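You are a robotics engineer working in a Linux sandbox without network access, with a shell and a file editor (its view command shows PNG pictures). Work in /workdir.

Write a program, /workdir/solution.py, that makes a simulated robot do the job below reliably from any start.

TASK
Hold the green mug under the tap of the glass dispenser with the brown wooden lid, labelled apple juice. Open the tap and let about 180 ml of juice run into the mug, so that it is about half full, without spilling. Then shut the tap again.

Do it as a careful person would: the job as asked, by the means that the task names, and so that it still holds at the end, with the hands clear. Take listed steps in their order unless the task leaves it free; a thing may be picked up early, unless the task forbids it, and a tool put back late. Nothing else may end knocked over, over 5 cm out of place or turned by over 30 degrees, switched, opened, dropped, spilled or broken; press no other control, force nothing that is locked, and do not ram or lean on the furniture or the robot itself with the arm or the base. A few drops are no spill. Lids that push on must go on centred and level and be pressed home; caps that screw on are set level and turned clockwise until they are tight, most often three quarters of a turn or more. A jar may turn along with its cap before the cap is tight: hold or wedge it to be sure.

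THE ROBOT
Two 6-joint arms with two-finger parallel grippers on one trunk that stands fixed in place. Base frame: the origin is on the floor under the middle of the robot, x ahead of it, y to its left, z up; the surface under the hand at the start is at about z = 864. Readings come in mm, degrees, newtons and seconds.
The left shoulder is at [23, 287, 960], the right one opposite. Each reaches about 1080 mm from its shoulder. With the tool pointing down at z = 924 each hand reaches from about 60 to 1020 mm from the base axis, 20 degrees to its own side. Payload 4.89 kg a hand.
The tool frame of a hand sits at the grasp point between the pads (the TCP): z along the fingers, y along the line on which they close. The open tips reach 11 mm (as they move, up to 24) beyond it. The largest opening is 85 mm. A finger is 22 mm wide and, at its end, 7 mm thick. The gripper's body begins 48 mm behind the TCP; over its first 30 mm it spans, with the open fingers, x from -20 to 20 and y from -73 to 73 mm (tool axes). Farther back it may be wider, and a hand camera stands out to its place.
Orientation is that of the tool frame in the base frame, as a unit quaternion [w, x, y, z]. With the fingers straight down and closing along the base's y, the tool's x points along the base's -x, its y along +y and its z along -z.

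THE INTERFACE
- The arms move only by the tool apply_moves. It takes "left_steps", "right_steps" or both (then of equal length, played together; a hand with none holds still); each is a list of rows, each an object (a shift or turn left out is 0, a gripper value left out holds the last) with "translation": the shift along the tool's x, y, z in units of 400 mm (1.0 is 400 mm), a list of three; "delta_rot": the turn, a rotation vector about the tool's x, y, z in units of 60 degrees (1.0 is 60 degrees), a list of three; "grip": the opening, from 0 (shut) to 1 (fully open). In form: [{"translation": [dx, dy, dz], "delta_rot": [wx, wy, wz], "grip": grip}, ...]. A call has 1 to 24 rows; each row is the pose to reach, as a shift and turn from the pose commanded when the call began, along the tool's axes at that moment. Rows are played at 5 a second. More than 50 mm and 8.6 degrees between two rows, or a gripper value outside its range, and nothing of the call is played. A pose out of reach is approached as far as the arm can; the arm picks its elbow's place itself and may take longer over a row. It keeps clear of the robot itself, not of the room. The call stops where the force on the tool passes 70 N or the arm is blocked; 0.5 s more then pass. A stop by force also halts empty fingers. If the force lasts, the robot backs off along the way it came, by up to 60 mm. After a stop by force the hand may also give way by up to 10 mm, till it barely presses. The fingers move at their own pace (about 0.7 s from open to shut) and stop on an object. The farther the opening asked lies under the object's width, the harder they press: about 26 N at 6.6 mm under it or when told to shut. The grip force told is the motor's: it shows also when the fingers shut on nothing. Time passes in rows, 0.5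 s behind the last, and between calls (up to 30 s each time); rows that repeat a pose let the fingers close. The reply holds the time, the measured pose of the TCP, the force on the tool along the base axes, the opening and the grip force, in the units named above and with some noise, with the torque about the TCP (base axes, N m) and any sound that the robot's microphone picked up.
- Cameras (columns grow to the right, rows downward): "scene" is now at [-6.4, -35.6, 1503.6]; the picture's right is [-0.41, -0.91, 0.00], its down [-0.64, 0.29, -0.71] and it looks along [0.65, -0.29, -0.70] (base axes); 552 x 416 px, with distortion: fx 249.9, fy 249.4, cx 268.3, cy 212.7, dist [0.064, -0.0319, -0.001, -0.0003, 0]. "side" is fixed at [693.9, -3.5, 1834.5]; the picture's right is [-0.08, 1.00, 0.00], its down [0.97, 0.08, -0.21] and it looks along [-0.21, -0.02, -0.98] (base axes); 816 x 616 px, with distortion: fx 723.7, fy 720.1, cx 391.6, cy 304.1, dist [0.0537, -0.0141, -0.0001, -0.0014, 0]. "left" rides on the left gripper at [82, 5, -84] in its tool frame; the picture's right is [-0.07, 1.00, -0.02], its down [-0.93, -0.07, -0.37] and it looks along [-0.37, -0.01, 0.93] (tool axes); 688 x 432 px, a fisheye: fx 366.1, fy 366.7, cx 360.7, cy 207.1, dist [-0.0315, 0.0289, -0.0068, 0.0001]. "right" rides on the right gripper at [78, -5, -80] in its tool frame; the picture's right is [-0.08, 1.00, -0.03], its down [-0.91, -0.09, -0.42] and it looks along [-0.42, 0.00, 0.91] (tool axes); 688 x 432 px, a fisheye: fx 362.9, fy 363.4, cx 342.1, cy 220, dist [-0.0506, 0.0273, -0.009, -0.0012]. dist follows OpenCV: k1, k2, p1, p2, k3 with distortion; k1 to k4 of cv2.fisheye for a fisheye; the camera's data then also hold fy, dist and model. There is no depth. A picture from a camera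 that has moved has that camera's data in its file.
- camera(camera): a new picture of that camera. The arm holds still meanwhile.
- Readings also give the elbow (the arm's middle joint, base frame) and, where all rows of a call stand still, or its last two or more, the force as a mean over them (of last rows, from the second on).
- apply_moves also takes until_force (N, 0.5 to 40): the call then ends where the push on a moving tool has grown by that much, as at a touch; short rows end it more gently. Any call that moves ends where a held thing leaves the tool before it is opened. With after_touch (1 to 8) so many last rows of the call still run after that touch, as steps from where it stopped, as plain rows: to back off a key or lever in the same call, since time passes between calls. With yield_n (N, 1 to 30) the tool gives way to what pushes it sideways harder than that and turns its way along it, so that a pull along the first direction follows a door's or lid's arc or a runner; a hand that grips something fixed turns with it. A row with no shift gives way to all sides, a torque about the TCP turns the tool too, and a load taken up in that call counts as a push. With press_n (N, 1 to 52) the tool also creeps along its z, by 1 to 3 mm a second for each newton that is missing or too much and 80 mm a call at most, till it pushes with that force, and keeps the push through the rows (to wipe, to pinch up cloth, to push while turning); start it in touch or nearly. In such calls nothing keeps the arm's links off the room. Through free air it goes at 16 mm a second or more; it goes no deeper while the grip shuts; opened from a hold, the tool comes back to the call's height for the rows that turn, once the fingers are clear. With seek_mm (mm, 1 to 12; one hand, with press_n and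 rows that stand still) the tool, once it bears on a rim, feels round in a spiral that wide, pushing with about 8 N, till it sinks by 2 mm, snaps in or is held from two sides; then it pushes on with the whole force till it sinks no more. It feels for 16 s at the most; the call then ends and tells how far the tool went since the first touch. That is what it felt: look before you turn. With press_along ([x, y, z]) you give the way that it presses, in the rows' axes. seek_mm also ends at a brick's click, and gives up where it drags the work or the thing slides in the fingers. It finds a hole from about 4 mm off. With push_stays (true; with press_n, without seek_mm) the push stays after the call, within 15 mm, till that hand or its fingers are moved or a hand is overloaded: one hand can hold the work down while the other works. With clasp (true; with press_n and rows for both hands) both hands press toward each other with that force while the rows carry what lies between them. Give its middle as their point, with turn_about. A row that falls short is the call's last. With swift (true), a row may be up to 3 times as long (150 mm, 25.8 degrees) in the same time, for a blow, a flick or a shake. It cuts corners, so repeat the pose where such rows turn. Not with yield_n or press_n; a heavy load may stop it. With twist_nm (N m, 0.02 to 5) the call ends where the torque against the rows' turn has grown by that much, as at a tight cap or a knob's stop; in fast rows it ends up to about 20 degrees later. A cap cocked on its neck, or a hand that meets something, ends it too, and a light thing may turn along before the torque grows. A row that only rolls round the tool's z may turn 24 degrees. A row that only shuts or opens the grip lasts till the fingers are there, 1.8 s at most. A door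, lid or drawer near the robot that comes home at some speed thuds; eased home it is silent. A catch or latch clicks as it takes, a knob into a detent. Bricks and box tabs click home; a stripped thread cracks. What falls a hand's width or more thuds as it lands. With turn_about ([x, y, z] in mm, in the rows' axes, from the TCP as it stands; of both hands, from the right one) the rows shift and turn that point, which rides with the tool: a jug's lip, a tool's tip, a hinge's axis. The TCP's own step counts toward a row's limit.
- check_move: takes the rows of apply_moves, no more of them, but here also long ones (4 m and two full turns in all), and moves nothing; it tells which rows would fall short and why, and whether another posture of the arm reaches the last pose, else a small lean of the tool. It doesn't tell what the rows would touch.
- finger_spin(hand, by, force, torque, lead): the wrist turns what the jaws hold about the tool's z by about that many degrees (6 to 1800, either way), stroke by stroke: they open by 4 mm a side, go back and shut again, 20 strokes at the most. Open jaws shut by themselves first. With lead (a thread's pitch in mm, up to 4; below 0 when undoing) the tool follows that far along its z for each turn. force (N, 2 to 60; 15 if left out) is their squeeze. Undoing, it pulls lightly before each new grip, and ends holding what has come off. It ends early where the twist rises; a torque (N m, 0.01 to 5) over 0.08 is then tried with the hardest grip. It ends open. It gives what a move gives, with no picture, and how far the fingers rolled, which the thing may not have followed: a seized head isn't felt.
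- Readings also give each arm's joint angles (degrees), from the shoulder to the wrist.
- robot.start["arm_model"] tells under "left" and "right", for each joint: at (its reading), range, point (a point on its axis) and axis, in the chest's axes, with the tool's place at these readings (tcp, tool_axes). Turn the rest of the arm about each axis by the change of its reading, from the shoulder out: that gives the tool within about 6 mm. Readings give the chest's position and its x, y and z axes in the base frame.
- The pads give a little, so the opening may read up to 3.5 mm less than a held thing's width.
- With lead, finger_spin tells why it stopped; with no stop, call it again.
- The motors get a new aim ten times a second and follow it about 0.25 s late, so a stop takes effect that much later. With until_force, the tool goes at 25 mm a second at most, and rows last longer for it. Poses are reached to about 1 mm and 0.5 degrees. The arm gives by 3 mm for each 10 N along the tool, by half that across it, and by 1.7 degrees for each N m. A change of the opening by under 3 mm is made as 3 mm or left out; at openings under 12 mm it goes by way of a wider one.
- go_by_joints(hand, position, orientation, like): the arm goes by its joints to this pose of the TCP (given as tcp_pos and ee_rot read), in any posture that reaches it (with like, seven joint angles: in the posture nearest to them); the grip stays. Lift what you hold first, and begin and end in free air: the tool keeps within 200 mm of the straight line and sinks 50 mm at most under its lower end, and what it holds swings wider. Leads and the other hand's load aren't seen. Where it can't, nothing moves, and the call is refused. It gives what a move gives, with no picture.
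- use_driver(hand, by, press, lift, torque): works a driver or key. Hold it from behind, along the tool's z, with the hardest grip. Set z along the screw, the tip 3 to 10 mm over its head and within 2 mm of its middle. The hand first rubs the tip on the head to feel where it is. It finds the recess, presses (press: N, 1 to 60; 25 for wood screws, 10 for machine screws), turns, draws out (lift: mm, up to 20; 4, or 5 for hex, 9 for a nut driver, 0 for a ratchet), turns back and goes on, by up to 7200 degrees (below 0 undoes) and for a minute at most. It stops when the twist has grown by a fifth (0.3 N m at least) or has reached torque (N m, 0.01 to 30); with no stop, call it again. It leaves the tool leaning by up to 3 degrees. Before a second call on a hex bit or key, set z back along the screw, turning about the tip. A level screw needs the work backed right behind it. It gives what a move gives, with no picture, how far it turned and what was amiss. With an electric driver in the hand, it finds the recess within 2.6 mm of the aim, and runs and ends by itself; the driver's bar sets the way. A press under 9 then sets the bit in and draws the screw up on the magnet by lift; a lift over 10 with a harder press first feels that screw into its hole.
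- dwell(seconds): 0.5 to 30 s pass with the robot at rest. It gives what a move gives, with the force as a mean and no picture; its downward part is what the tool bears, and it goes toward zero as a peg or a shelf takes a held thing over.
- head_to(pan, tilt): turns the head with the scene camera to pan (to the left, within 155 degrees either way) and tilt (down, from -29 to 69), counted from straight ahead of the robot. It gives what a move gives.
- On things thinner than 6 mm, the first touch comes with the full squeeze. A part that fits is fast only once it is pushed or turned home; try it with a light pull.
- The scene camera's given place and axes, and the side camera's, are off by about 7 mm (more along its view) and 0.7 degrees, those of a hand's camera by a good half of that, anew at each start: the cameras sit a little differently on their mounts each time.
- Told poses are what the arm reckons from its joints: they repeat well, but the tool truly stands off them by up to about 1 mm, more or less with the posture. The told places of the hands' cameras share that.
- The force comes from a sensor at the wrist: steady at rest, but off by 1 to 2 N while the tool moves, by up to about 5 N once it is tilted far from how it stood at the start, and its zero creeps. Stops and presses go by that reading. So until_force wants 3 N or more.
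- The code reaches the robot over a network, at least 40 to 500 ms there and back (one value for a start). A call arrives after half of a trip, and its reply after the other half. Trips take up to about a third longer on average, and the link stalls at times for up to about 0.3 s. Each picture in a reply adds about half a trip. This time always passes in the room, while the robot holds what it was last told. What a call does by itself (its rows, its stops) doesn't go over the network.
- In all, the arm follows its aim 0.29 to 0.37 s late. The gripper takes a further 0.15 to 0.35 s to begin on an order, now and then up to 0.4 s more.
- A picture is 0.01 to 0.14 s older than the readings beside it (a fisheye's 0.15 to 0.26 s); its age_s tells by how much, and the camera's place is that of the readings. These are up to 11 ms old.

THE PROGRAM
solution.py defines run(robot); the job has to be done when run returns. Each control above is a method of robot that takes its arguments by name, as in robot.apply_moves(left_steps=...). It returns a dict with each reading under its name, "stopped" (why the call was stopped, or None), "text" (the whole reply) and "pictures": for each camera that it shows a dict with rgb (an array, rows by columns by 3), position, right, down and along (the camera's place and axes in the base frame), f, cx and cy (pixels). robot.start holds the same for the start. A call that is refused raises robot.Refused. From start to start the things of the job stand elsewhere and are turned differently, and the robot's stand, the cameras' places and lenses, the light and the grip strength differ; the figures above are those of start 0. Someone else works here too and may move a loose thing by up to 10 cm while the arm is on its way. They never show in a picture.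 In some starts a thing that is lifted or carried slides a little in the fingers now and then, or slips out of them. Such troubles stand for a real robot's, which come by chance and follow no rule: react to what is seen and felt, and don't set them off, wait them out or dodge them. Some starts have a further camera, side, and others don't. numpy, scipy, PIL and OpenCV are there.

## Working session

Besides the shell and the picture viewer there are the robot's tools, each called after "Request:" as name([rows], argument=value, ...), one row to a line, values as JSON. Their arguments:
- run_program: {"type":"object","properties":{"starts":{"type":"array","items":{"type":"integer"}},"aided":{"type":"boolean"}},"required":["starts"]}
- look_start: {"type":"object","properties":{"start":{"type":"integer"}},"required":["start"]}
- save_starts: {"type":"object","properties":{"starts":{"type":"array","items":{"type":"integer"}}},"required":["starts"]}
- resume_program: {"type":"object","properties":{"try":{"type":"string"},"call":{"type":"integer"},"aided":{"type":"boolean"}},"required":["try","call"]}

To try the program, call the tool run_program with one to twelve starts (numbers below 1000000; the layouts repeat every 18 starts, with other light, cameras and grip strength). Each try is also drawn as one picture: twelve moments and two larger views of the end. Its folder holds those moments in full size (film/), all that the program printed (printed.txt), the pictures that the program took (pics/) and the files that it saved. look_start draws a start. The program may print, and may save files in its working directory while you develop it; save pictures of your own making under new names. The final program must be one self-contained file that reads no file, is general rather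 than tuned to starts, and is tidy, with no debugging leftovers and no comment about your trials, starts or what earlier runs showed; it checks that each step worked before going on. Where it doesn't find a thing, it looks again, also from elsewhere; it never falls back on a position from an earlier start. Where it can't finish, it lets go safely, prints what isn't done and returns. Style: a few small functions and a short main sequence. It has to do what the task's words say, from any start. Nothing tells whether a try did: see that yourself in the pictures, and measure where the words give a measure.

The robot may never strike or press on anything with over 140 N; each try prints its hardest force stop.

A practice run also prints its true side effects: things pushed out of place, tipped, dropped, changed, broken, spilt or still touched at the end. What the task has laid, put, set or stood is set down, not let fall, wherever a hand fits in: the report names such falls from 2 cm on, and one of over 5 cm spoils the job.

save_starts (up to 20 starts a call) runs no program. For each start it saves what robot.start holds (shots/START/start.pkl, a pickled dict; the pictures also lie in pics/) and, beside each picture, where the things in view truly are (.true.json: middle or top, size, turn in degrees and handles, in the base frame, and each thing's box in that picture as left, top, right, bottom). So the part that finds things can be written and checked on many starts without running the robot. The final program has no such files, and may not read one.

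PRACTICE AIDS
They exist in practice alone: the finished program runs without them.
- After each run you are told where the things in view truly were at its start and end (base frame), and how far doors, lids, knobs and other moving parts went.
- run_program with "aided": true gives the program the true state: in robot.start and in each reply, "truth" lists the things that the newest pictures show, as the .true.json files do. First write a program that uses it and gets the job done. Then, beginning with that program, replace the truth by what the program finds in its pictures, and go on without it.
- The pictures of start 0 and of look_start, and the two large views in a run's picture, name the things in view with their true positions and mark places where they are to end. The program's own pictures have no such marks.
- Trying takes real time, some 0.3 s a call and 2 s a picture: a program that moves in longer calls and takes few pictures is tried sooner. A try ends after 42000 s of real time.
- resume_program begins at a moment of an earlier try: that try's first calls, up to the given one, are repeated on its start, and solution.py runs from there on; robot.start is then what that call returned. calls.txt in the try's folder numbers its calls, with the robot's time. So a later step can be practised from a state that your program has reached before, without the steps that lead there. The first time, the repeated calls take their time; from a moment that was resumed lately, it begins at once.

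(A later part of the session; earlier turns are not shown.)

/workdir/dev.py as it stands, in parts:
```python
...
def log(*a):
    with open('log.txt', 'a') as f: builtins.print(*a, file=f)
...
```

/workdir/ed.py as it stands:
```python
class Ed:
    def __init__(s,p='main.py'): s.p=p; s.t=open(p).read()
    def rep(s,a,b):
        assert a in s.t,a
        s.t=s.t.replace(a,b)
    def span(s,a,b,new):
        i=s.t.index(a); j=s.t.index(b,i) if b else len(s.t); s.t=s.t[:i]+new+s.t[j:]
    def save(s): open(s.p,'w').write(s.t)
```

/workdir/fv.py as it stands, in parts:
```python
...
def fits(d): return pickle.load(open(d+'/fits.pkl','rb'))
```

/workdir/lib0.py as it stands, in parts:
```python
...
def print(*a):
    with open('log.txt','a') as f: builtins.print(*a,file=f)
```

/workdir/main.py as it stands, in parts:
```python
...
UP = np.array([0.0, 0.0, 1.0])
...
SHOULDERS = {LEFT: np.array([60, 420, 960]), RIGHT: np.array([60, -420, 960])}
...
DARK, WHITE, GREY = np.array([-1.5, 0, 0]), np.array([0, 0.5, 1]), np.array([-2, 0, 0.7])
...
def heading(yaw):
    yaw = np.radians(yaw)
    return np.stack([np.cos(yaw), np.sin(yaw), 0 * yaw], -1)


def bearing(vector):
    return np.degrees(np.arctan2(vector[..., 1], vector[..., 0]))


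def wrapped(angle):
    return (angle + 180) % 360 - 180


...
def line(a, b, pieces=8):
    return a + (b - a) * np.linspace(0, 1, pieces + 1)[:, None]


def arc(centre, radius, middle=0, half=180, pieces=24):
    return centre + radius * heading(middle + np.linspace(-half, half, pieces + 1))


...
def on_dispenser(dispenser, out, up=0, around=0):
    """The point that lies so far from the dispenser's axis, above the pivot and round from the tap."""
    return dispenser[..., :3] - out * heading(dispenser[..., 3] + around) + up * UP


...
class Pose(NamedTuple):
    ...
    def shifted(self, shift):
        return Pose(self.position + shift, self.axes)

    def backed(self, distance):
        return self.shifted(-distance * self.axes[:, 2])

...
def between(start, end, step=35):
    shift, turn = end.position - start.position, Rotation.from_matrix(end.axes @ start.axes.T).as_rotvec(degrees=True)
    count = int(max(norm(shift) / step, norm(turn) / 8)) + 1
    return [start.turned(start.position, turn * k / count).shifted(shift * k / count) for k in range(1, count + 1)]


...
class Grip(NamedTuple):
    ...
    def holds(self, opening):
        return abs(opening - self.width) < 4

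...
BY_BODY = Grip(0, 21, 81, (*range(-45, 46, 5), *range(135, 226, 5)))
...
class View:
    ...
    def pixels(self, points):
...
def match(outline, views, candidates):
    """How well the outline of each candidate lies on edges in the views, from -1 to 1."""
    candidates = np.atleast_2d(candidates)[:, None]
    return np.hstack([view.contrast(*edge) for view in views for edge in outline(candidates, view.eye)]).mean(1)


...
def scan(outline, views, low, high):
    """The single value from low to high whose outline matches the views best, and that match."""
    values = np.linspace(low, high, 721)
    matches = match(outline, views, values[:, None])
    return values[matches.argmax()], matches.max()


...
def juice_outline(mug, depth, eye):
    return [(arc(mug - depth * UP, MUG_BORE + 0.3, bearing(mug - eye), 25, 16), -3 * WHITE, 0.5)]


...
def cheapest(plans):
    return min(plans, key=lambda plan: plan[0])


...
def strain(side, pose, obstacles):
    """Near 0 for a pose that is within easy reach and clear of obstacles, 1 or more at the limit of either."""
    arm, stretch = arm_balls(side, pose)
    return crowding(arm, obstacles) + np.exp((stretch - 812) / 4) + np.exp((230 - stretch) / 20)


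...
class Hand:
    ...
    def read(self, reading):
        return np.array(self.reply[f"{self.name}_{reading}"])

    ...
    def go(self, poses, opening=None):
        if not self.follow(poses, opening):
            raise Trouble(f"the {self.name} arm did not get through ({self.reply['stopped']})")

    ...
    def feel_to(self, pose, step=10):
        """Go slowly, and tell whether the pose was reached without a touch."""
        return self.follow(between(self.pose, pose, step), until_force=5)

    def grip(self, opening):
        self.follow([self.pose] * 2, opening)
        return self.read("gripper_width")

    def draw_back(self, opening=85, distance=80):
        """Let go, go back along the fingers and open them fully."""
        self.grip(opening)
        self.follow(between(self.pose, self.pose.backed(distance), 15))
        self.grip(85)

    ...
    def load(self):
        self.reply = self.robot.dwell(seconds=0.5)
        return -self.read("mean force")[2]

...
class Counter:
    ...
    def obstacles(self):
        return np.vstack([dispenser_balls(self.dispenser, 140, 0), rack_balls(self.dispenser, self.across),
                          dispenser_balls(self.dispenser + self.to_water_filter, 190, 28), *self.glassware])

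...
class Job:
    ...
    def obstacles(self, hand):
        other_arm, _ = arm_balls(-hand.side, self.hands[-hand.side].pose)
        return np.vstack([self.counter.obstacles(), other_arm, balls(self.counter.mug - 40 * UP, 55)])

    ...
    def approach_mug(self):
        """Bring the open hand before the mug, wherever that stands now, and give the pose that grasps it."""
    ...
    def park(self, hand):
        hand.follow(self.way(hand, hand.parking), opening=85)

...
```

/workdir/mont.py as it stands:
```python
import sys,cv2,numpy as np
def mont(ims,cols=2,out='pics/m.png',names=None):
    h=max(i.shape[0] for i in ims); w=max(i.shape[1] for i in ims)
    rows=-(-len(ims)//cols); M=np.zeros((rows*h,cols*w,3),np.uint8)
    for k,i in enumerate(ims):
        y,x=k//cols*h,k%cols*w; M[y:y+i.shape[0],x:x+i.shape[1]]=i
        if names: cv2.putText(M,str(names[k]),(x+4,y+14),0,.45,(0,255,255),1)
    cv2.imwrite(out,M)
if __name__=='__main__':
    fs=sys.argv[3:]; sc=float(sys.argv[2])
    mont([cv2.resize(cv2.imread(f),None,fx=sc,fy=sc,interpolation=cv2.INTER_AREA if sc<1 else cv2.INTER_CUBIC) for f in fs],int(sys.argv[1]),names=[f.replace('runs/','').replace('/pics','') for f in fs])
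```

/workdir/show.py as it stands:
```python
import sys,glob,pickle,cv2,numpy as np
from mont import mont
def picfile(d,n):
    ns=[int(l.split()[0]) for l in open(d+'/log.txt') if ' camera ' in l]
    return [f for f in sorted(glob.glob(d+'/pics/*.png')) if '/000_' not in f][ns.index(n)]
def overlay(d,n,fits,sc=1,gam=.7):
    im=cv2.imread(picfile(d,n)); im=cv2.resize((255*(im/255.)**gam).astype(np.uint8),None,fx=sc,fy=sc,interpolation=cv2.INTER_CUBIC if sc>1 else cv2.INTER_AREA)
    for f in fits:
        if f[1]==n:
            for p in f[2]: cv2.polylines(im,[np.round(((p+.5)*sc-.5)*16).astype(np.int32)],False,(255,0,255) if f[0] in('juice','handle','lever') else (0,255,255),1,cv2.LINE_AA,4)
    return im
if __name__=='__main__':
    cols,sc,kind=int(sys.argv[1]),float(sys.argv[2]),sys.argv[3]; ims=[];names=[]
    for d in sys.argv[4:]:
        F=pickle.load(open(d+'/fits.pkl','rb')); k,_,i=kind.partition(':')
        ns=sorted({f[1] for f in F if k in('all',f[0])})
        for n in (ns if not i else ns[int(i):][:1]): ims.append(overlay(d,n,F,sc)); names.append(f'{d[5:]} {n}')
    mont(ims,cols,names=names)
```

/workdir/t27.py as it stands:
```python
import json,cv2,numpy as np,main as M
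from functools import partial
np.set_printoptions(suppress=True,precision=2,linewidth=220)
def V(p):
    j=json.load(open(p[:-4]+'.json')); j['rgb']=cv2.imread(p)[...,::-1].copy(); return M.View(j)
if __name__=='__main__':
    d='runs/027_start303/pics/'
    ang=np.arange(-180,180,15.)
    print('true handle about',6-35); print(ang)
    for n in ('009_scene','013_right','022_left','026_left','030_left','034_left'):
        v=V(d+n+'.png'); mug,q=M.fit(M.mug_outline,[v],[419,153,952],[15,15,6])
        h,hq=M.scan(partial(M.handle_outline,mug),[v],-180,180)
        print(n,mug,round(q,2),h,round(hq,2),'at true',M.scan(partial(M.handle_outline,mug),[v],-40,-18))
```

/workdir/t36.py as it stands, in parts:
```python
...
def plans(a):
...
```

Request:
run_program(starts=[403,411,8,15], aided=true)

```text
start 403: the program ran to its end; ended at 193 s after 105 calls; force stops 0; side effects: none; picture: runs/032_start403/film.png
truly, at the start (base frame, mm): mug middle [392.0, -83.0, 905.0], turned -112.0 degrees; filter upper tank middle [590.0, 297.0, 1189.0], turned -119.0 degrees; juice dispenser tap middle [595.0, 91.0, 1066.0], turned to 0.0 degrees (shut 0.0, open 60.0); juice dispenser lid middle [671.0, 19.0, 1231.0], turned -133.0 degrees; water filter tap middle [494.0, 350.0, 1066.0], turned to 0.0 degrees (shut 0.0, open 60.0); water filter middle [566.0, 310.0, 998.0], turned -119.0 degrees; juice dispenser middle [652.0, 37.0, 1038.0], turned -133.0 degrees; juice glass middle [352.0, 172.0, 909.0], turned 127.0 degrees; juice glass middle [371.0, 69.0, 909.0], turned -177.0 degrees; mini cherry jam middle [432.0, -246.0, 885.0], turned -15.0 degrees; mini cherry jam middle [404.0, -288.0, 885.0], turned -16.0 degrees; granola dispenser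 lid middle [773.0, -305.0, 1360.0], turned -83.0 degrees
truly, at the end (base frame, mm): mug middle [563.0, 82.0, 905.0], turned -91.0 degrees; filter upper tank middle [590.0, 297.0, 1189.0], turned -119.0 degrees; water filter tap middle [494.0, 350.0, 1066.0], turned to 0.0 degrees (shut 0.0, open 60.0); water filter middle [566.0, 310.0, 998.0], turned -119.0 degrees; granola dispenser lid middle [773.0, -305.0, 1360.0], turned -83.0 degrees; juice dispenser tap middle [596.0, 91.0, 1066.0], turned to 0.2 degrees (shut 0.0, open 60.0); granola dispenser crank middle [698.0, -313.0, 1052.0], turned to 0.0 degrees (shut 0.0, open 360.0); water jug middle [355.0, 467.0, 944.0], turned -133.0 degrees; juice dispenser lid middle [671.0, 18.0, 1231.0], turned -134.0 degrees; mini cherry jam middle [404.0, -288.0, 885.0], turned -16.0 degrees; mini apricot jam middle [464.0, -327.0, 885.0], turned -32.0 degrees; mini cherry jam middle [432.0, -246.0, 885.0], turned -15.0 degrees; juice glass middle [352.0, 172.0, 909.0], turned 127.0 degrees
truly, parts that move: juice dispenser tap turns from 0 (shut) to 60 (open) degrees: 0 at the start, 0 to 25.9 on the way, 0.2 at the end; water filter tap turns from 0 (shut) to 60 (open) degrees: 0 at the start, 0 to 0 on the way, 0 at the end; granola dispenser crank turns from 0 (shut) to 360 (open) degrees: 0 at the start, 0 to 0 on the way, 0 at the end; maple syrup pump slides from 0 (shut) to 13 (open) mm: -0 at the start, -0 to -0 on the way, -0 at the end; buffet top drawer slides from 0 (shut) to 380 (open) mm: 0 at the start, 0 to 0 on the way, 0 at the end
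Done: about 183 ml are in the mug, the tap is shut.

start 411: the program ran to its end; ended at 161 s after 93 calls; force stops 0; side effects: none; picture: runs/032_start411/film.png
truly, at the start (base frame, mm): mug middle [432.0, 150.0, 907.0], turned 6.0 degrees; juice dispenser lid middle [650.0, 304.0, 1233.0], turned -28.0 degrees; water filter tap middle [510.0, 570.0, 1069.0], turned to 0.0 degrees (shut 0.0, open 60.0); filter upper tank middle [617.0, 595.0, 1192.0], turned -77.0 degrees; juice dispenser middle [638.0, 280.0, 1041.0], turned -28.0 degrees; mini apricot jam middle [390.0, -63.0, 887.0], turned -67.0 degrees; mini cherry jam middle [363.0, 4.0, 887.0], turned -51.0 degrees; mini apricot jam middle [437.0, -45.0, 887.0], turned -85.0 degrees; granola dispenser crank middle [658.0, -76.0, 1055.0], turned to 0.0 degrees (shut 0.0, open 360.0); mini cherry jam middle [410.0, 22.0, 887.0], turned -50.0 degrees; juice dispenser tap middle [601.0, 211.0, 1069.0], turned to 0.0 degrees (shut 0.0, open 60.0); mini honey middle [414.0, -127.0, 887.0], turned -43.0 degrees; water filter middle [590.0, 589.0, 1001.0], turned -77.0 degrees; mini honey middle [463.0, -109.0, 887.0], turned -81.0 degrees; jam tray middle [437.0, -82.0, 871.0], turned -68.0 degrees; mini plum jam middle [443.0, -192.0, 887.0], turned -67.0 degrees
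truly, at the end (base frame, mm): mug middle [573.0, 174.0, 907.0], turned -86.0 degrees; juice dispenser lid middle [649.0, 299.0, 1233.0], turned -26.0 degrees; juice dispenser tap middle [602.0, 207.0, 1069.0], turned to 0.0 degrees (shut 0.0, open 60.0); corn flakes dispenser lid middle [748.0, -321.0, 1363.0], turned -87.0 degrees; juice dispenser middle [637.0, 277.0, 1041.0], turned -27.0 degrees; water filter tap middle [510.0, 570.0, 1069.0], turned to 0.0 degrees (shut 0.0, open 60.0); filter upper tank middle [617.0, 595.0, 1192.0], turned -77.0 degrees; corn flakes dispenser crank middle [673.0, -326.0, 1055.0], turned to 0.0 degrees (shut 0.0, open 360.0); juice glass middle [403.0, 369.0, 911.0], turned 150.0 degrees; granola dispenser lid middle [734.0, -72.0, 1363.0], turned -87.0 degrees; cereal bowl middle [452.0, -389.0, 892.0], turned -177.0 degrees; juice glass middle [398.0, 480.0, 911.0], turned -168.0 degrees
truly, parts that move: water filter tap turns from 0 (shut) to 60 (open) degrees: 0 at the start, 0 to 0 on the way, 0 at the end; granola dispenser crank turns from 0 (shut) to 360 (open) degrees: 0 at the start, 0 to 0 on the way, 0 at the end; juice dispenser tap turns from 0 (shut) to 60 (open) degrees: 0 at the start, 0 to 22.5 on the way, 0 at the end; corn flakes dispenser crank turns from 0 (shut) to 360 (open) degrees: 0 at the start, 0 to 0 on the way, 0 at the end; maple syrup pump slides from 0 (shut) to 13 (open) mm: -0 at the start, -0 to -0 on the way, -0 at the end
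Done: about 177 ml are in the mug, the tap is shut.

start 8: the program ran to its end; ended at 116 s after 71 calls; force stops 0; side effects: none; picture: runs/032_start8/film.png
truly, at the start (base frame, mm): mug middle [375.0, -75.0, 913.0], turned 147.0 degrees; water filter tap middle [520.0, 292.0, 1074.0], turned to 0.0 degrees (shut 0.0, open 60.0); filter upper tank middle [627.0, 264.0, 1197.0], turned -104.0 degrees; juice dispenser tap middle [569.0, 15.0, 1074.0], turned to 0.0 degrees (shut 0.0, open 60.0); juice dispenser lid middle [671.0, -10.0, 1239.0], turned -104.0 degrees; water filter middle [600.0, 271.0, 1006.0], turned -104.0 degrees; juice glass middle [360.0, 154.0, 917.0], turned 131.0 degrees; juice glass middle [362.0, 47.0, 917.0], turned -145.0 degrees; granola dispenser lid middle [714.0, -354.0, 1368.0], turned -90.0 degrees; juice dispenser middle [645.0, -3.0, 1046.0], turned -104.0 degrees; granola dispenser crank middle [638.0, -354.0, 1060.0], turned to 0.0 degrees (shut 0.0, open 360.0); mini cherry jam middle [355.0, -267.0, 892.0], turned -72.0 degrees; mini cherry jam middle [406.0, -267.0, 892.0], turned -71.0 degrees
truly, at the end (base frame, mm): mug middle [545.0, 22.0, 913.0], turned 75.0 degrees; water filter tap middle [520.0, 292.0, 1074.0], turned to 0.0 degrees (shut 0.0, open 60.0); filter upper tank middle [627.0, 264.0, 1197.0], turned -104.0 degrees; granola dispenser lid middle [714.0, -354.0, 1368.0], turned -90.0 degrees; granola dispenser crank middle [638.0, -354.0, 1060.0], turned to 0.0 degrees (shut 0.0, open 360.0); water filter middle [600.0, 271.0, 1006.0], turned -104.0 degrees; water jug middle [344.0, 471.0, 952.0], turned -146.0 degrees; mini apricot jam middle [356.0, -339.0, 892.0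], turned -88.0 degrees; mini apricot jam middle [406.0, -339.0, 892.0], turned -106.0 degrees; mini cherry jam middle [355.0, -267.0, 892.0], turned -72.0 degrees; mini cherry jam middle [406.0, -267.0, 892.0], turned -71.0 degrees; juice dispenser lid middle [671.0, -9.0, 1239.0], turned -101.0 degrees; mini honey middle [356.0, -408.0, 892.0], turned -64.0 degrees; mini honey middle [408.0, -408.0, 892.0], turned -102.0 degrees; juice dispenser tap middle [570.0, 14.0, 1074.0], turned to 0.0 degrees (shut 0.0, open 60.0); corn flakes dispenser lid middle [712.0, -604.0, 1368.0], turned -90.0 degrees
truly, parts that move: water filter tap turns from 0 (shut) to 60 (open) degrees: 0 at the start, 0 to 0 on the way, 0 at the end; juice dispenser tap turns from 0 (shut) to 60 (open) degrees: 0 at the start, 0 to 25.2 on the way, 0 at the end; granola dispenser crank turns from 0 (shut) to 360 (open) degrees: 0 at the start, 0 to 0 on the way, 0 at the end; maple syrup pump slides from 0 (shut) to 13 (open) mm: -0 at the start, -0 to -0 on the way, -0 at the end; buffet top drawer slides from 0 (shut) to 380 (open) mm: 46.6 at the start, 46.6 to 46.6 on the way, 46.6 at the end
Done: about 182 ml are in the mug, the tap is shut.

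start 15: the program ran to its end; ended at 141 s after 76 calls; force stops 0; side effects: none; picture: runs/032_start15/film.png
truly, at the start (base frame, mm): mug middle [432.0, 151.0, 907.0], turned 6.0 degrees; juice dispenser lid middle [650.0, 304.0, 1233.0], turned -28.0 degrees; mini apricot jam middle [390.0, -63.0, 887.0], turned -67.0 degrees; mini cherry jam middle [363.0, 4.0, 887.0], turned -51.0 degrees; mini apricot jam middle [437.0, -45.0, 887.0], turned -85.0 degrees; granola dispenser crank middle [658.0, -76.0, 1055.0], turned to 0.0 degrees (shut 0.0, open 360.0); mini cherry jam middle [410.0, 22.0, 887.0], turned -50.0 degrees; mini honey middle [414.0, -127.0, 887.0], turned -43.0 degrees; mini honey middle [463.0, -109.0, 887.0], turned -81.0 degrees; jam tray middle [437.0, -81.0, 871.0], turned -68.0 degrees; mini plum jam middle [443.0, -192.0, 887.0], turned -67.0 degrees; juice dispenser tap middle [601.0, 211.0, 1069.0], turned to 0.0 degrees (shut 0.0, open 60.0); mini plum jam middle [491.0, -173.0, 887.0], turned -55.0 degrees; juice dispenser middle [638.0, 280.0, 1041.0], turned -28.0 degrees; water filter tap middle [510.0, 570.0, 1069.0], turned to 0.0 degrees (shut 0.0, open 60.0); granola dispenser lid middle [734.0, -71.0, 1363.0], turned -87.0 degrees
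truly, at the end (base frame, mm): mug middle [572.0, 173.0, 907.0], turned -85.0 degrees; juice dispenser lid middle [650.0, 303.0, 1233.0], turned -28.0 degrees; juice dispenser tap middle [601.0, 211.0, 1069.0], turned to 0.0 degrees (shut 0.0, open 60.0); corn flakes dispenser lid middle [748.0, -321.0, 1363.0], turned -87.0 degrees; juice dispenser middle [639.0, 280.0, 1041.0], turned -28.0 degrees; water filter tap middle [510.0, 570.0, 1069.0], turned to 0.0 degrees (shut 0.0, open 60.0); corn flakes dispenser crank middle [673.0, -325.0, 1055.0], turned to 0.0 degrees (shut 0.0, open 360.0); filter upper tank middle [617.0, 595.0, 1192.0], turned -77.0 degrees; juice glass middle [403.0, 369.0, 911.0], turned 151.0 degrees; granola dispenser lid middle [734.0, -71.0, 1363.0], turned -87.0 degrees; cereal bowl middle [452.0, -389.0, 892.0], turned -177.0 degrees; juice glass middle [398.0, 480.0, 911.0], turned -168.0 degrees
truly, parts that move: granola dispenser crank turns from 0 (shut) to 360 (open) degrees: 0 at the start, 0 to 0 on the way, 0 at the end; juice dispenser tap turns from 0 (shut) to 60 (open) degrees: 0 at the start, 0 to 24.8 on the way, 0 at the end; water filter tap turns from 0 (shut) to 60 (open) degrees: 0 at the start, 0 to 0 on the way, 0 at the end; corn flakes dispenser crank turns from 0 (shut) to 360 (open) degrees: 0 at the start, 0 to 0 on the way, 0 at the end; maple syrup pump slides from 0 (shut) to 13 (open) mm: -0 at the start, -0 to -0 on the way, -0 at the end
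Not done: the mug holds about 220 ml.
```

```bash
cd /workdir && for s in 403 411; do echo ==== $s; grep -v "TRUE tap\|dwell\|finger" runs/032_start$s/log.txt | awk '/stance/{n++} n>=2' | sed -n '1,/== fetch_mug/p' | cut -c1-170; done; grep -c righting runs/032_start{8,15}/log.txt; echo; grep -v "finger" runs/032_start15/log.txt | sed -n '/== fetch_mug/,$p' | cut -c1-170
```

```text
==== 403
  stance (-1, 'B', 70, 18) (1, 30, 50)
  grasp yaw R-2
19 37.4 R 8  [344.9, -72.5, 984.0] F [-3.0, 0.3, -0.5] w 85.0 0.0  
21 camera right
   TRUE mug [400.6 -72.4 950. ] -147.0 0
  fit18 mug [402.5 -73.7 950.8] 0.61 [0.67, 0.55]
  fit19 handle [-144.5] 0.76 
22 40.6 R 2  [345.1, -72.4, 983.7] F [-2.9, 0.4, 0.1] w 85.0 0.1  
23 44.5 R 8 5 [403.1, -72.9, 929.9] F [-3.2, 0.3, 0.3] w 85.0 0.0  
24 46.2 R 2  [402.8, -72.9, 930.0] F [-3.3, 0.2, 0.2] w 81.1 61.9  
25 47.6 R 3  [403.0, -72.9, 944.7] F [-2.5, 0.3, -2.3] w 81.1 61.4  
26 57.8 R 16 6 [564.3, 94.2, 942.5] F [-1.6, 1.1, -2.3] w 80.3 57.7  
27 59.6 R 5 5 [563.4, 94.4, 935.7] F [-1.6, 0.9, -2.8] w 80.3 57.5  
28 60.6 R 1  [564.0, 94.4, 942.0] F [-1.8, 0.3, -3.4] w 80.3 58.0  
== fetch_mug True amount 0 flow - placed False
==== 411
  stance (1, 'B', -40, 18) (-1, 0, 60)
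  grasp yaw L114
19 37.7 L 20  [440.6, 100.0, 989.7] F [-0.6, -0.4, 0.5] w 85.3 0.0  
21 camera left
   TRUE mug [418.7 152.6 952. ] -29.0 0
  fit15 mug [414.8 155.6 960.3] 0.38 [0.6, 0.16]
  fit16 handle [-32.5] 0.30 
22 44.0 L 20  [388.2, 174.5, 1193.5] F [-0.7, -0.2, 0.1] w 85.3 0.1  
24 camera left
   TRUE mug [418.7 152.6 952. ] -29.0 0
  fit18 mug [417.6 154.2 955.4] 0.59 
  fit19 fallen [432.2 135.6 908.4 -68.5] 0.32 
  fit20 handle [-30.5] 0.52 [0.43, 0.62]
  stance (1, 'B', -40, 18) (-1, 0, 60)
  grasp yaw L114
25 51.1 L 20  [441.1, 102.1, 1015.5] F [-0.2, -1.3, 0.8] w 85.3 0.0  
27 camera left
   TRUE mug [418.7 152.6 952. ] -29.0 0
  fit22 mug [417.8 154.  954.6] 0.44 [0.59, 0.29]
  fit23 handle [-29.] 0.42 
28 53.6 L 2  [441.1, 102.1, 1015.6] F [-0.1, -1.4, 1.2] w 85.3 0.0  
29 58.2 L 10 5 [418.1, 153.7, 933.2] F [0.5, -1.1, 1.0] w 85.3 0.0  
30 60.2 L 2  [418.0, 153.9, 933.2] F [-0.4, -1.1, 0.7] w 81.3 54.6  
31 61.5 L 3  [417.7, 153.4, 948.2] F [0.1, -1.0, -1.8] w 81.3 54.2  
32 69.4 L 13 6 [576.2, 187.0, 946.0] F [-0.1, 1.3, -3.7] w 81.3 55.1  
33 71.0 L 5 5 [575.9, 187.1, 939.8] F [1.0, 1.0, -3.2] w 81.3 54.7  
34 71.8 L 1  [576.2, 187.1, 946.3] F [0.7, 1.1, -3.3] w 81.3 54.1  
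== fetch_mug True amount 0 flow - placed False
runs/032_start8/log.txt:0
runs/032_start15/log.txt:0

== fetch_mug True amount 0 flow - placed False
35 79.8 R 19  [579.8, 169.2, 1135.2] F [-0.7, 0.0, 0.5] w 85.2 0.0  
36 81.0 dwell [1.02, 0.99, -2.29] [-0.89, -0.35, 0.48]
37 camera right
   TRUE mug [574.9 187.3 967. ] -120.0 1
   TRUE tap [ 650.5  303.6 1046.    61.9] 0.0
38 82.5 dwell [1.02, 0.99, -2.26] [-0.89, -0.36, 0.47]
  fit25 stand [ 650.6  301.  1046.1   60.9] 0.61 
  fit26 rim [574.4 186.5 967.1] 0.49 
  fit27 juice [53.4] 0.50 
  fit28 lever [-1.6] 0.95 
== look_at_tap -1.5625 amount 0 flow - placed True
39 84.2 R 3  [587.2, 188.0, 1121.0] F [-0.8, 0.0, 0.5] w 42.0 0.1  
40 86.5 R 4 5 [597.6, 205.4, 1086.2] F [-1.0, -0.1, 1.0] w 42.0 0.0  
41 88.3 R 2  [597.5, 205.5, 1086.1] F [-1.7, -0.1, 1.0] w 18.0 35.3  
42 89.9 R 4  [589.5, 190.7, 1079.5] F [0.3, 0.9, 1.7] w 18.0 35.2  
   TRUE tap [ 650.5  302.6 1046.    61.9] 24.8
43 91.1 dwell [0.95, 0.95, -2.53] [0.71, 0.02, 1.85]
   TRUE tap [ 650.5  302.6 1046.    61.9] 24.7
44 92.2 dwell [0.95, 0.96, -2.56] [0.7, -0.14, 1.85]
45 93.3 dwell [0.97, 0.95, -2.64] [0.54, -0.12, 1.87]
   TRUE tap [ 650.5  302.6 1046.    61.9] 24.6
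46 94.4 dwell [0.97, 0.95, -2.76] [0.42, -0.02, 1.85]
   TRUE tap [ 650.5  302.6 1046.    61.9] 24.5
47 95.5 dwell [0.97, 0.96, -2.88] [0.34, 0.04, 1.81]
48 96.7 dwell [0.97, 0.93, -2.95] [0.33, 0.06, 1.83]
   TRUE tap [ 649.5  302.6 1046.    61.9] 24.4
49 97.8 dwell [0.99, 0.91, -3.0] [0.28, 0.12, 1.87]
50 99.0 dwell [0.98, 0.92, -3.09] [0.22, 0.16, 1.88]
   TRUE tap [ 649.5  302.6 1046.    61.9] 24.3
51 100.1 dwell [0.96, 0.94, -3.14] [0.38, 0.14, 1.87]
52 101.2 dwell [0.99, 0.98, -3.23] [0.32, 0.11, 1.9]
53 102.3 dwell [0.98, 0.96, -3.3] [0.07, 0.15, 1.9]
54 103.4 dwell [0.97, 0.94, -3.38] [-0.04, 0.18, 1.88]
55 104.5 dwell [0.97, 0.93, -3.47] [-0.14, 0.26, 1.93]
56 105.7 dwell [0.94, 0.91, -3.56] [-0.16, 0.27, 1.89]
57 106.8 dwell [0.94, 0.92, -3.64] [-0.21, 0.28, 1.9]
58 107.9 dwell [0.92, 0.94, -3.7] [-0.26, 0.33, 1.89]
   TRUE tap [ 649.5  302.6 1046.    61.9] 24.2
59 109.0 dwell [0.98, 0.93, -3.78] [-0.24, 0.35, 1.91]
60 110.1 dwell [0.98, 0.92, -3.83] [-0.28, 0.36, 1.92]
61 113.6 R 7  [598.5, 207.0, 1087.0] F [-3.0, -2.6, 1.4] w 18.0 35.5  
   TRUE tap [ 651.3  303.2 1046.    61.4] -0.0
62 115.4 R 2  [598.4, 208.0, 1087.0] F [-1.1, 0.0, 0.5] w 42.4 0.1  
63 117.2 R 5  [584.5, 181.8, 1149.7] F [-1.2, 0.3, 0.0] w 42.4 0.0  
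64 118.8 R 2  [584.6, 181.8, 1149.6] F [-0.9, 0.1, -0.2] w 85.2 0.0  
== work_tap None amount 160 flow - placed True
65 119.8 R 1  [578.9, 172.0, 1137.2] F [-0.5, 0.1, 0.6] w 85.2 0.1  
66 120.9 dwell [0.89, 0.87, -4.02] [-0.25, 0.22, 0.71]
67 camera right
   TRUE mug [574.9 187.3 967. ] -120.0 1
   TRUE tap [ 651.3  303.2 1046.    61.4] 0.0
68 122.5 dwell [0.89, 0.86, -4.04] [-0.28, 0.18, 0.7]
  fit30 stand [ 646.8  302.7 1046.6   63.5] 0.57 
  fit31 rim [574.2 186.8 966.9] 0.47 
  fit32 juice [32.2] 0.69 
  fit33 lever [-1.6] 0.94 
== look_at_tap -1.625 amount 220 flow - placed True
69 127.7 R 20  [381.6, -320.2, 1320.6] F [-1.0, 0.6, 0.5] w 85.2 0.1  
70 131.2 L 16 5 [574.9, 186.6, 930.5] F [0.5, 0.5, -3.1] w 81.2 38.1 stopped in row 14 (left hand): the force on the tool changed by as much as was asked; the commanded p
71 132.8 L 2  [574.9, 186.7, 930.5] F [0.4, 0.3, -0.5] w 85.2 0.0  
72 134.8 L 6  [522.2, 164.4, 986.2] F [0.9, 1.1, -0.9] w 85.2 0.2  
73 136.0 L 2  [522.3, 164.3, 986.1] F [0.9, 1.0, -0.5] w 85.2 0.0  
74 139.8 L 14  [380.3, 318.8, 1320.6] F [0.4, 0.8, -0.7] w 85.2 0.0  
76 camera scene
   TRUE mug [574.9 186.3 952. ] -120.0 0
   TRUE tap [ 651.3  303.2 1046.    61.4] 0.0
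  fit34 mug [584.9 174.7 946.4] 0.65 
```

```bash
cd /workdir && cat lev.py; cat > t37.py <<'E'
from t27 import *
import pickle,sys
from mont import mont
d=sys.argv[1]; F=pickle.load(open(d+'/fits.pkl','rb'))
import glob
ims=[]
for i,f in enumerate(F):
    if f[0]=='juice':
        mug=F[i-1][3]; v=V(glob.glob(f'{d}/pics/{f[1]:03d}_*.png')[0]); v.eye=f[5]
        c=v.pixels(mug); r=75
        im=cv2.resize(cv2.getRectSubPix(v.picture['rgb'][...,::-1].copy(),(2*r,2*r),tuple(map(float,c))),None,fx=4,fy=4,interpolation=cv2.INTER_CUBIC)
        im=np.clip(im*(230/np.percentile(im,99)),0,255).astype(np.uint8)
        ims.append(im.copy())
        for dep,col in ((f[3][0],(255,0,255)),(41.5,(0,255,0))):
            p=(v.pixels(M.juice_outline(mug,np.array([[[dep]]]),v.eye)[0][0])[0]-c+r)*4
            cv2.polylines(im,[p.astype(np.int32)],False,col,1)
        ims.append(im)
        print(M.match(partial(M.juice_outline,mug),[v],np.arange(20,60,2.)[:,None]))
mont(ims,2)
E
python3 t37.py runs/032_start15
```

```text
import sys,glob,pickle,cv2,numpy as np
from mont import mont
from show import picfile
ims=[];names=[]
for d in sorted(sum((glob.glob(f'runs/{a}*') for a in sys.argv[1:]),[]),key=lambda d:(d[:8],int(d.split('start')[1]))):
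    F=[f for f in pickle.load(open(d+'/fits.pkl','rb')) if f[0]=='juice']
    if not F: continue
    f=F[-1]; im=cv2.imread(picfile(d,f[1])); p=f[2][0]; x0=int(p[:,0].mean())-75
    c=im[:130,x0:x0+150]; c=cv2.resize((255*(c/max(c.max(),1))**.55).astype(np.uint8),None,fx=1.6,fy=1.6,interpolation=cv2.INTER_CUBIC)
    for q in p[::4]: cv2.circle(c,tuple(np.round((q-[x0,0]+.5)*1.6-.5).astype(int).tolist()),1,(255,0,255),-1)
    ims.append(c); names.append(f'{d[14:]} {f[3][0]:.1f} {f[4]:.2f}')
mont(ims,6,names=names)Traceback (most recent call last):
  File "/workdir/t37.py", line 9, in <module>
    mug=F[i-1][3]; v=V(glob.glob(f'{d}/pics/{f[1]:03d}_*.png')[0]); v.eye=f[5]
                       ~~~~~~~~~~~~~~~~~~~~~~~~~~~~~~~~~~~~~~~^^^
IndexError: list index out of range
```

View /workdir/pics/m.png

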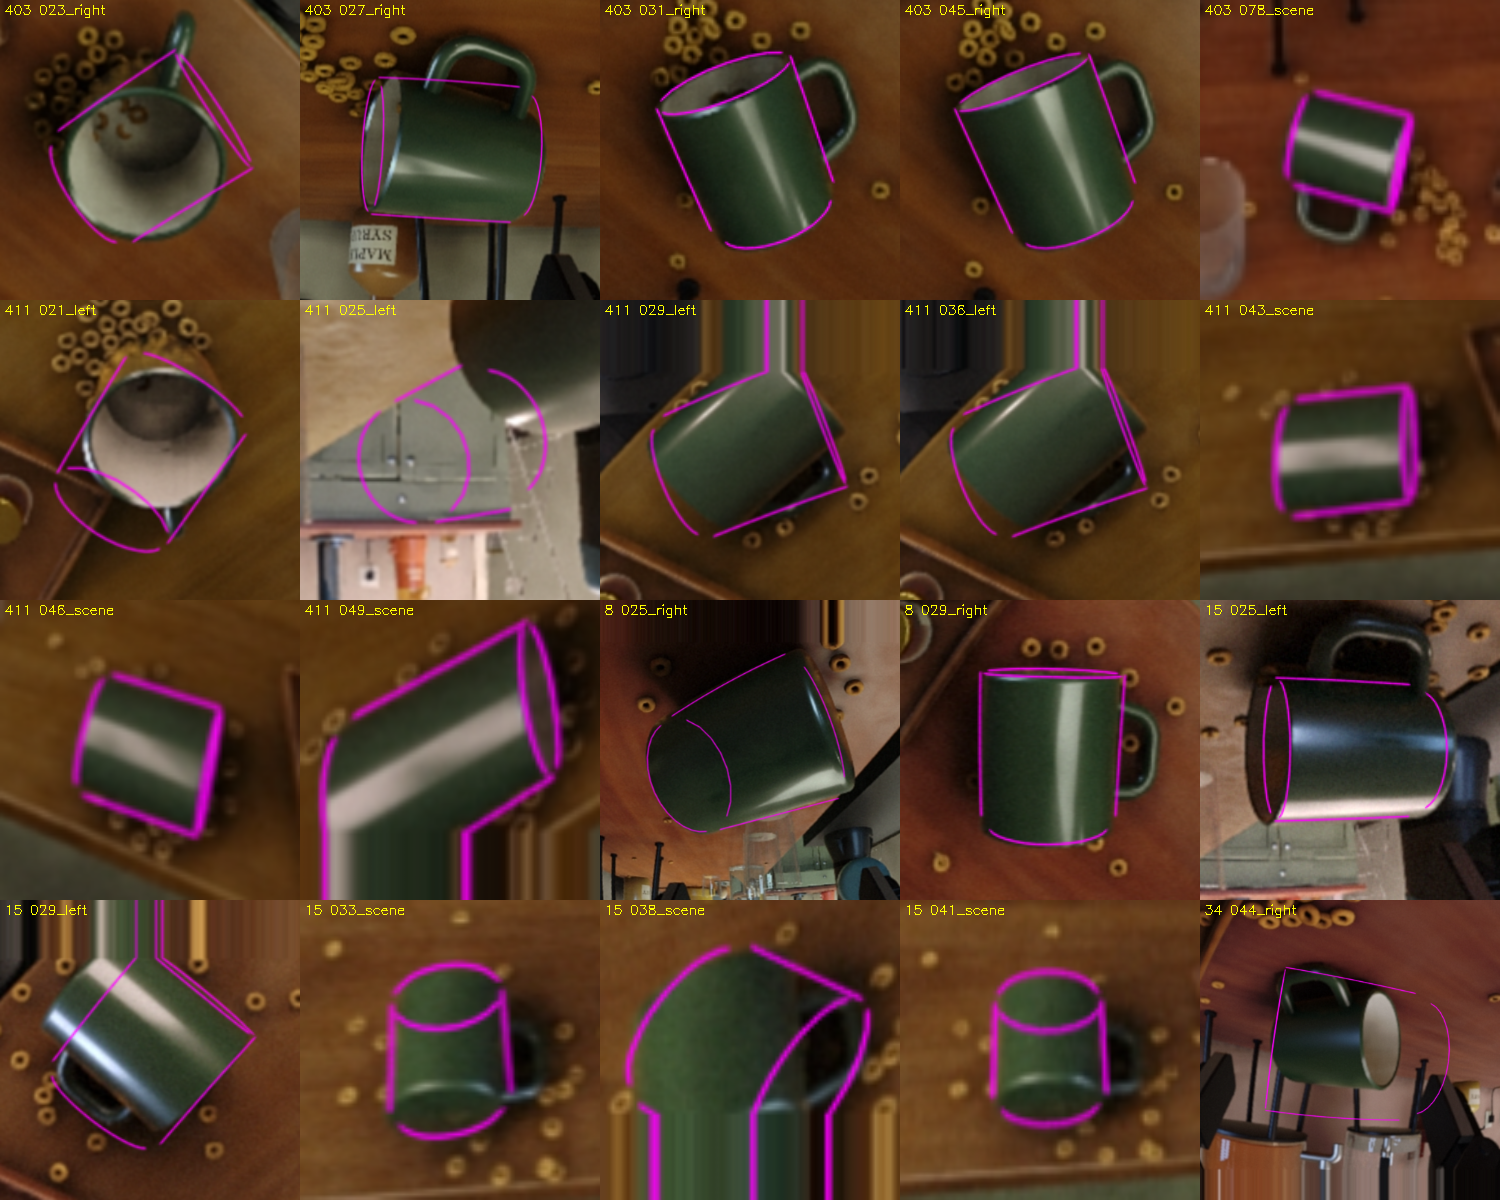

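```bash
cd /workdir && sed -i "s/V(glob.glob(f'{d}\/pics\/{f\[1\]:03d}_\*.png')\[0\])/V(picfile(d,f[1]))/; s/^import glob/from show import picfile/" t37.py && python3 t37.py runs/032_start15
```

```text
[ 0.04  0.08  0.07  0.04  0.01  0.   -0.01 -0.08 -0.1  -0.07 -0.04  0.04  0.13  0.2   0.28  0.39  0.48  0.49  0.44  0.34]
[ 0.41  0.38  0.23  0.31  0.48  0.62  0.68  0.63  0.47  0.35  0.44  0.63  0.68  0.5   0.28 -0.02 -0.23 -0.26 -0.13 -0.08]
```

View /workdir/pics/m.png

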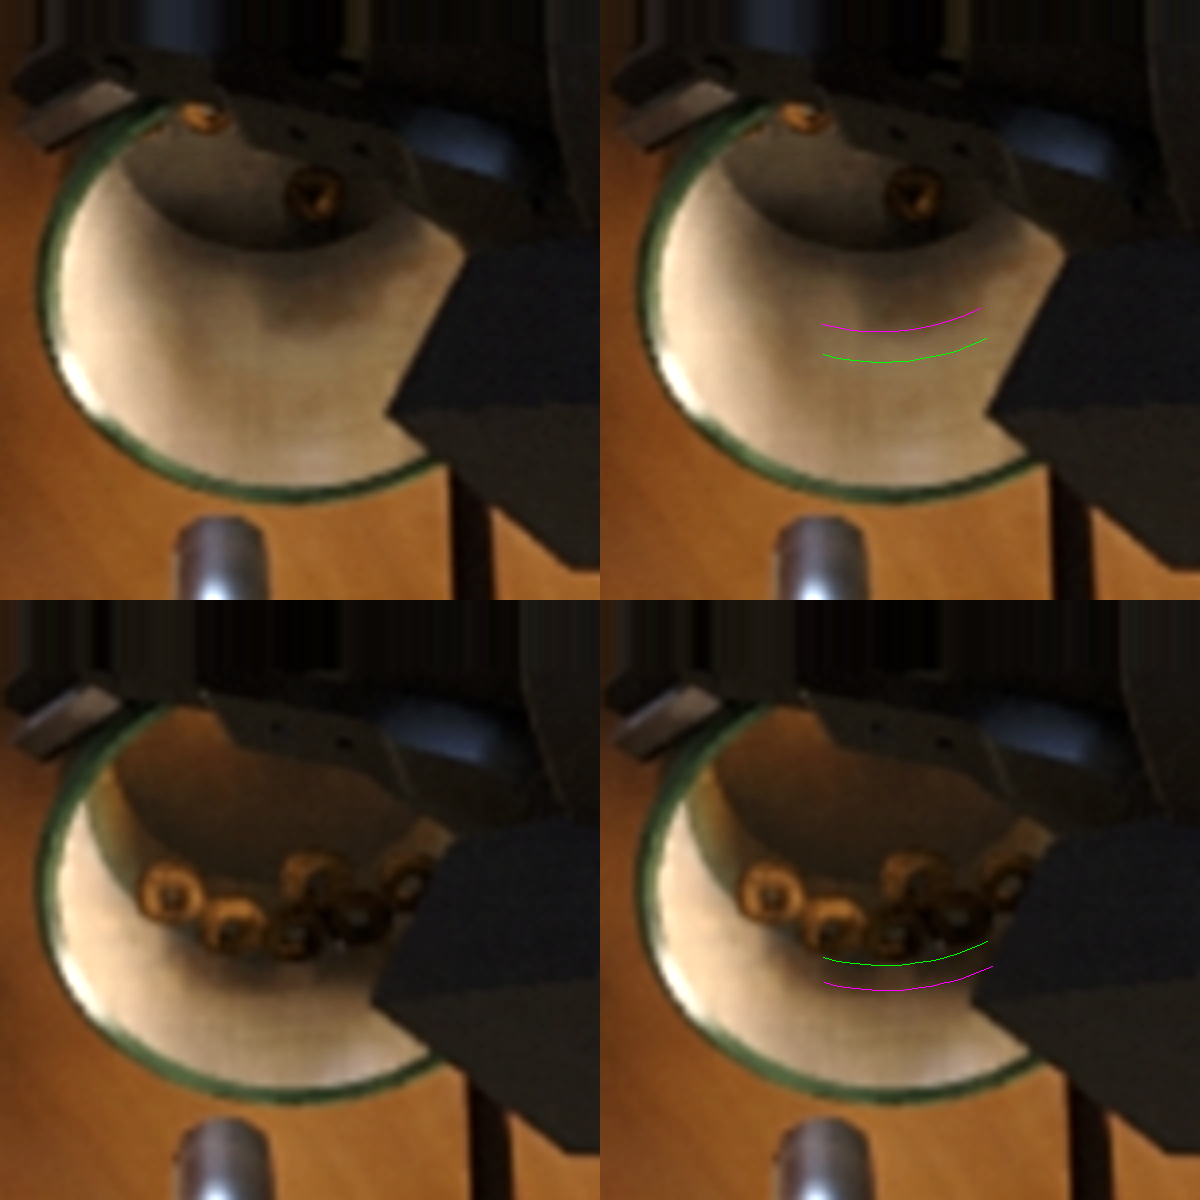

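```bash
cd /workdir && cat > t38.py <<'E'
from t27 import *
import pickle,sys,glob,os
from show import picfile
def J(half,n,tone,width=0.5):
    return lambda mug,depth,eye:[(M.arc(mug-depth*M.UP,M.MUG_BORE+0.3,M.bearing(mug-eye),half,n),tone,width)]
W=M.WHITE
var={'25':J(25,16,-3*W),'45':J(45,24,-3*W),'60':J(60,30,-3*W),'80':J(80,40,-3*W),'45c':J(45,24,np.array([1.5,-1,-4])),'60c':J(60,30,np.array([2,0,-5]))}
rows=[]
for d in sorted(glob.glob('runs/02[2-9]_*')+glob.glob('runs/03[2-9]_*')):
    if not os.path.exists(d+'/fits.pkl'): continue
    F=pickle.load(open(d+'/fits.pkl','rb')); log=open(d+'/log.txt').read(); 
    if '== work_tap' not in log: continue
    after=log[log.index('== work_tap'):]
    for i,f in enumerate(F):
        if f[0]=='juice' and F[i-1][0]=='rim' and f'fit{i} juice' in after:
            mug=F[i-1][3]; v=V(picfile(d,f[1])); v.eye=f[5]
            r=np.array([M.scan(partial(o,mug),[v],12,68) for o in var.values()]); rows.append(r)
            if np.ptp(r[:,0])>1.5: print(d,i,r[:,0].round(1),r[:,1])
R=np.array(rows); print(len(R),list(var)); print('median diff',np.median(R[:,:,0]-R[:,:1,0],0)); print('q pct',np.percentile(R[:,:,1],[0,5,50],axis=0))
E
python3 t38.py
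```

```text
runs/023_start204 26 [44.3 44.4 45.9 46.2 45.  53.3] [0.5  0.39 0.33 0.32 0.35 0.3 ]
runs/026_start52 31 [68.  67.6 66.4 65.6 67.9 66.6] [0.81 0.72 0.66 0.5  0.65 0.54]
runs/026_start52 58 [62.9 62.2 61.3 60.8 62.6 62.5] [0.83 0.63 0.54 0.41 0.54 0.41]
runs/028_start260 37 [40.2 41.5 41.6 41.9 41.5 41.3] [0.76 0.51 0.42 0.38 0.46 0.34]
runs/028_start303 30 [46.8 46.7 46.3 61.3 46.8 57.3] [0.71 0.58 0.35 0.36 0.47 0.32]
runs/028_start303 35 [46.5 46.3 46.1 58.9 46.3 56.4] [0.72 0.58 0.36 0.35 0.46 0.3 ]
runs/032_start15 32 [32.2 44.5 44.7 44.8 44.6 45.1] [0.69 0.62 0.58 0.55 0.63 0.61]
runs/032_start8 28 [41.2 42.1 42.9 43.  42.3 43.3] [0.76 0.58 0.52 0.4  0.6  0.58]
89 ['25', '45', '60', '80', '45c', '60c']
median diff [0.   0.16 0.23 0.47 0.23 0.47]
q pct [[0.5  0.39 0.33 0.31 0.35 0.27]
 [0.63 0.5  0.41 0.34 0.45 0.33]
 [0.82 0.65 0.57 0.49 0.57 0.46]]
```

```bash
cd /workdir && python3 - <<'E'
from ed import Ed
e=Ed()
e.rep('bearing(mug - eye), 25, 16), -3 * WHITE','bearing(mug - eye), 45, 24), -3 * WHITE')
e.rep('if quality > 0.4 and 0.5 * self.amount','if quality > 0.33 and 0.5 * self.amount')
e.save()
E
cat > dev2.py <<'E'
_insp = Job.inspect_dispenser
def lay_down(self):
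    _insp(self)
    if hasattr(self, 'laid'): return
    self.laid = True
    rng = np.random.default_rng(int(abs(self.robot.start['pictures']['scene']['rgb'].sum())))
    for _ in range(3):
        grasp, hand = self.approach_mug(), self.holder
        if self.grip is not BY_BODY: return
        if hand.feel_to(grasp) and BY_BODY.holds(hand.grip(72)): break
        hand.draw_back()
    ob = self.counter.obstacles(); ahead = bearing(grasp.position - SHOULDERS[hand.side]) + 15 * hand.side
    y0 = ahead + wrapped(grasp.yaw - ahead); plans = []
    mid = grasp.position + 40 * heading(bearing(on_dispenser(self.counter.dispenser, 200) - grasp.position))
    for d in range(-150, 151, 10):
        p = mid + 24 * heading(ahead + d) + 36 * UP
        sw = list(map(aimed, line(grasp.position + 36 * UP, p, 39), *np.linspace([y0, 44], [ahead + d, 134], 40).T))
        low = sw[-1].shifted(-65 * UP)
        plans.append((max(strain(hand.side, q, ob) for q in sw[::4] + [low, low.backed(80)]) + 0.4 * rng.random(), sw, low))
    c, sw, low = cheapest(plans); log('LAY', c, low.yaw + 180)
    hand.go(between(grasp, sw[0], 8) + sw); hand.feel_to(low.shifted(-8 * UP), 3); hand.draw_back(); self.park(hand)
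    log('LAID')
Job.inspect_dispenser = lay_down
E
cat main.py dev.py dev2.py > solution.py
```

```text
(no output)
```

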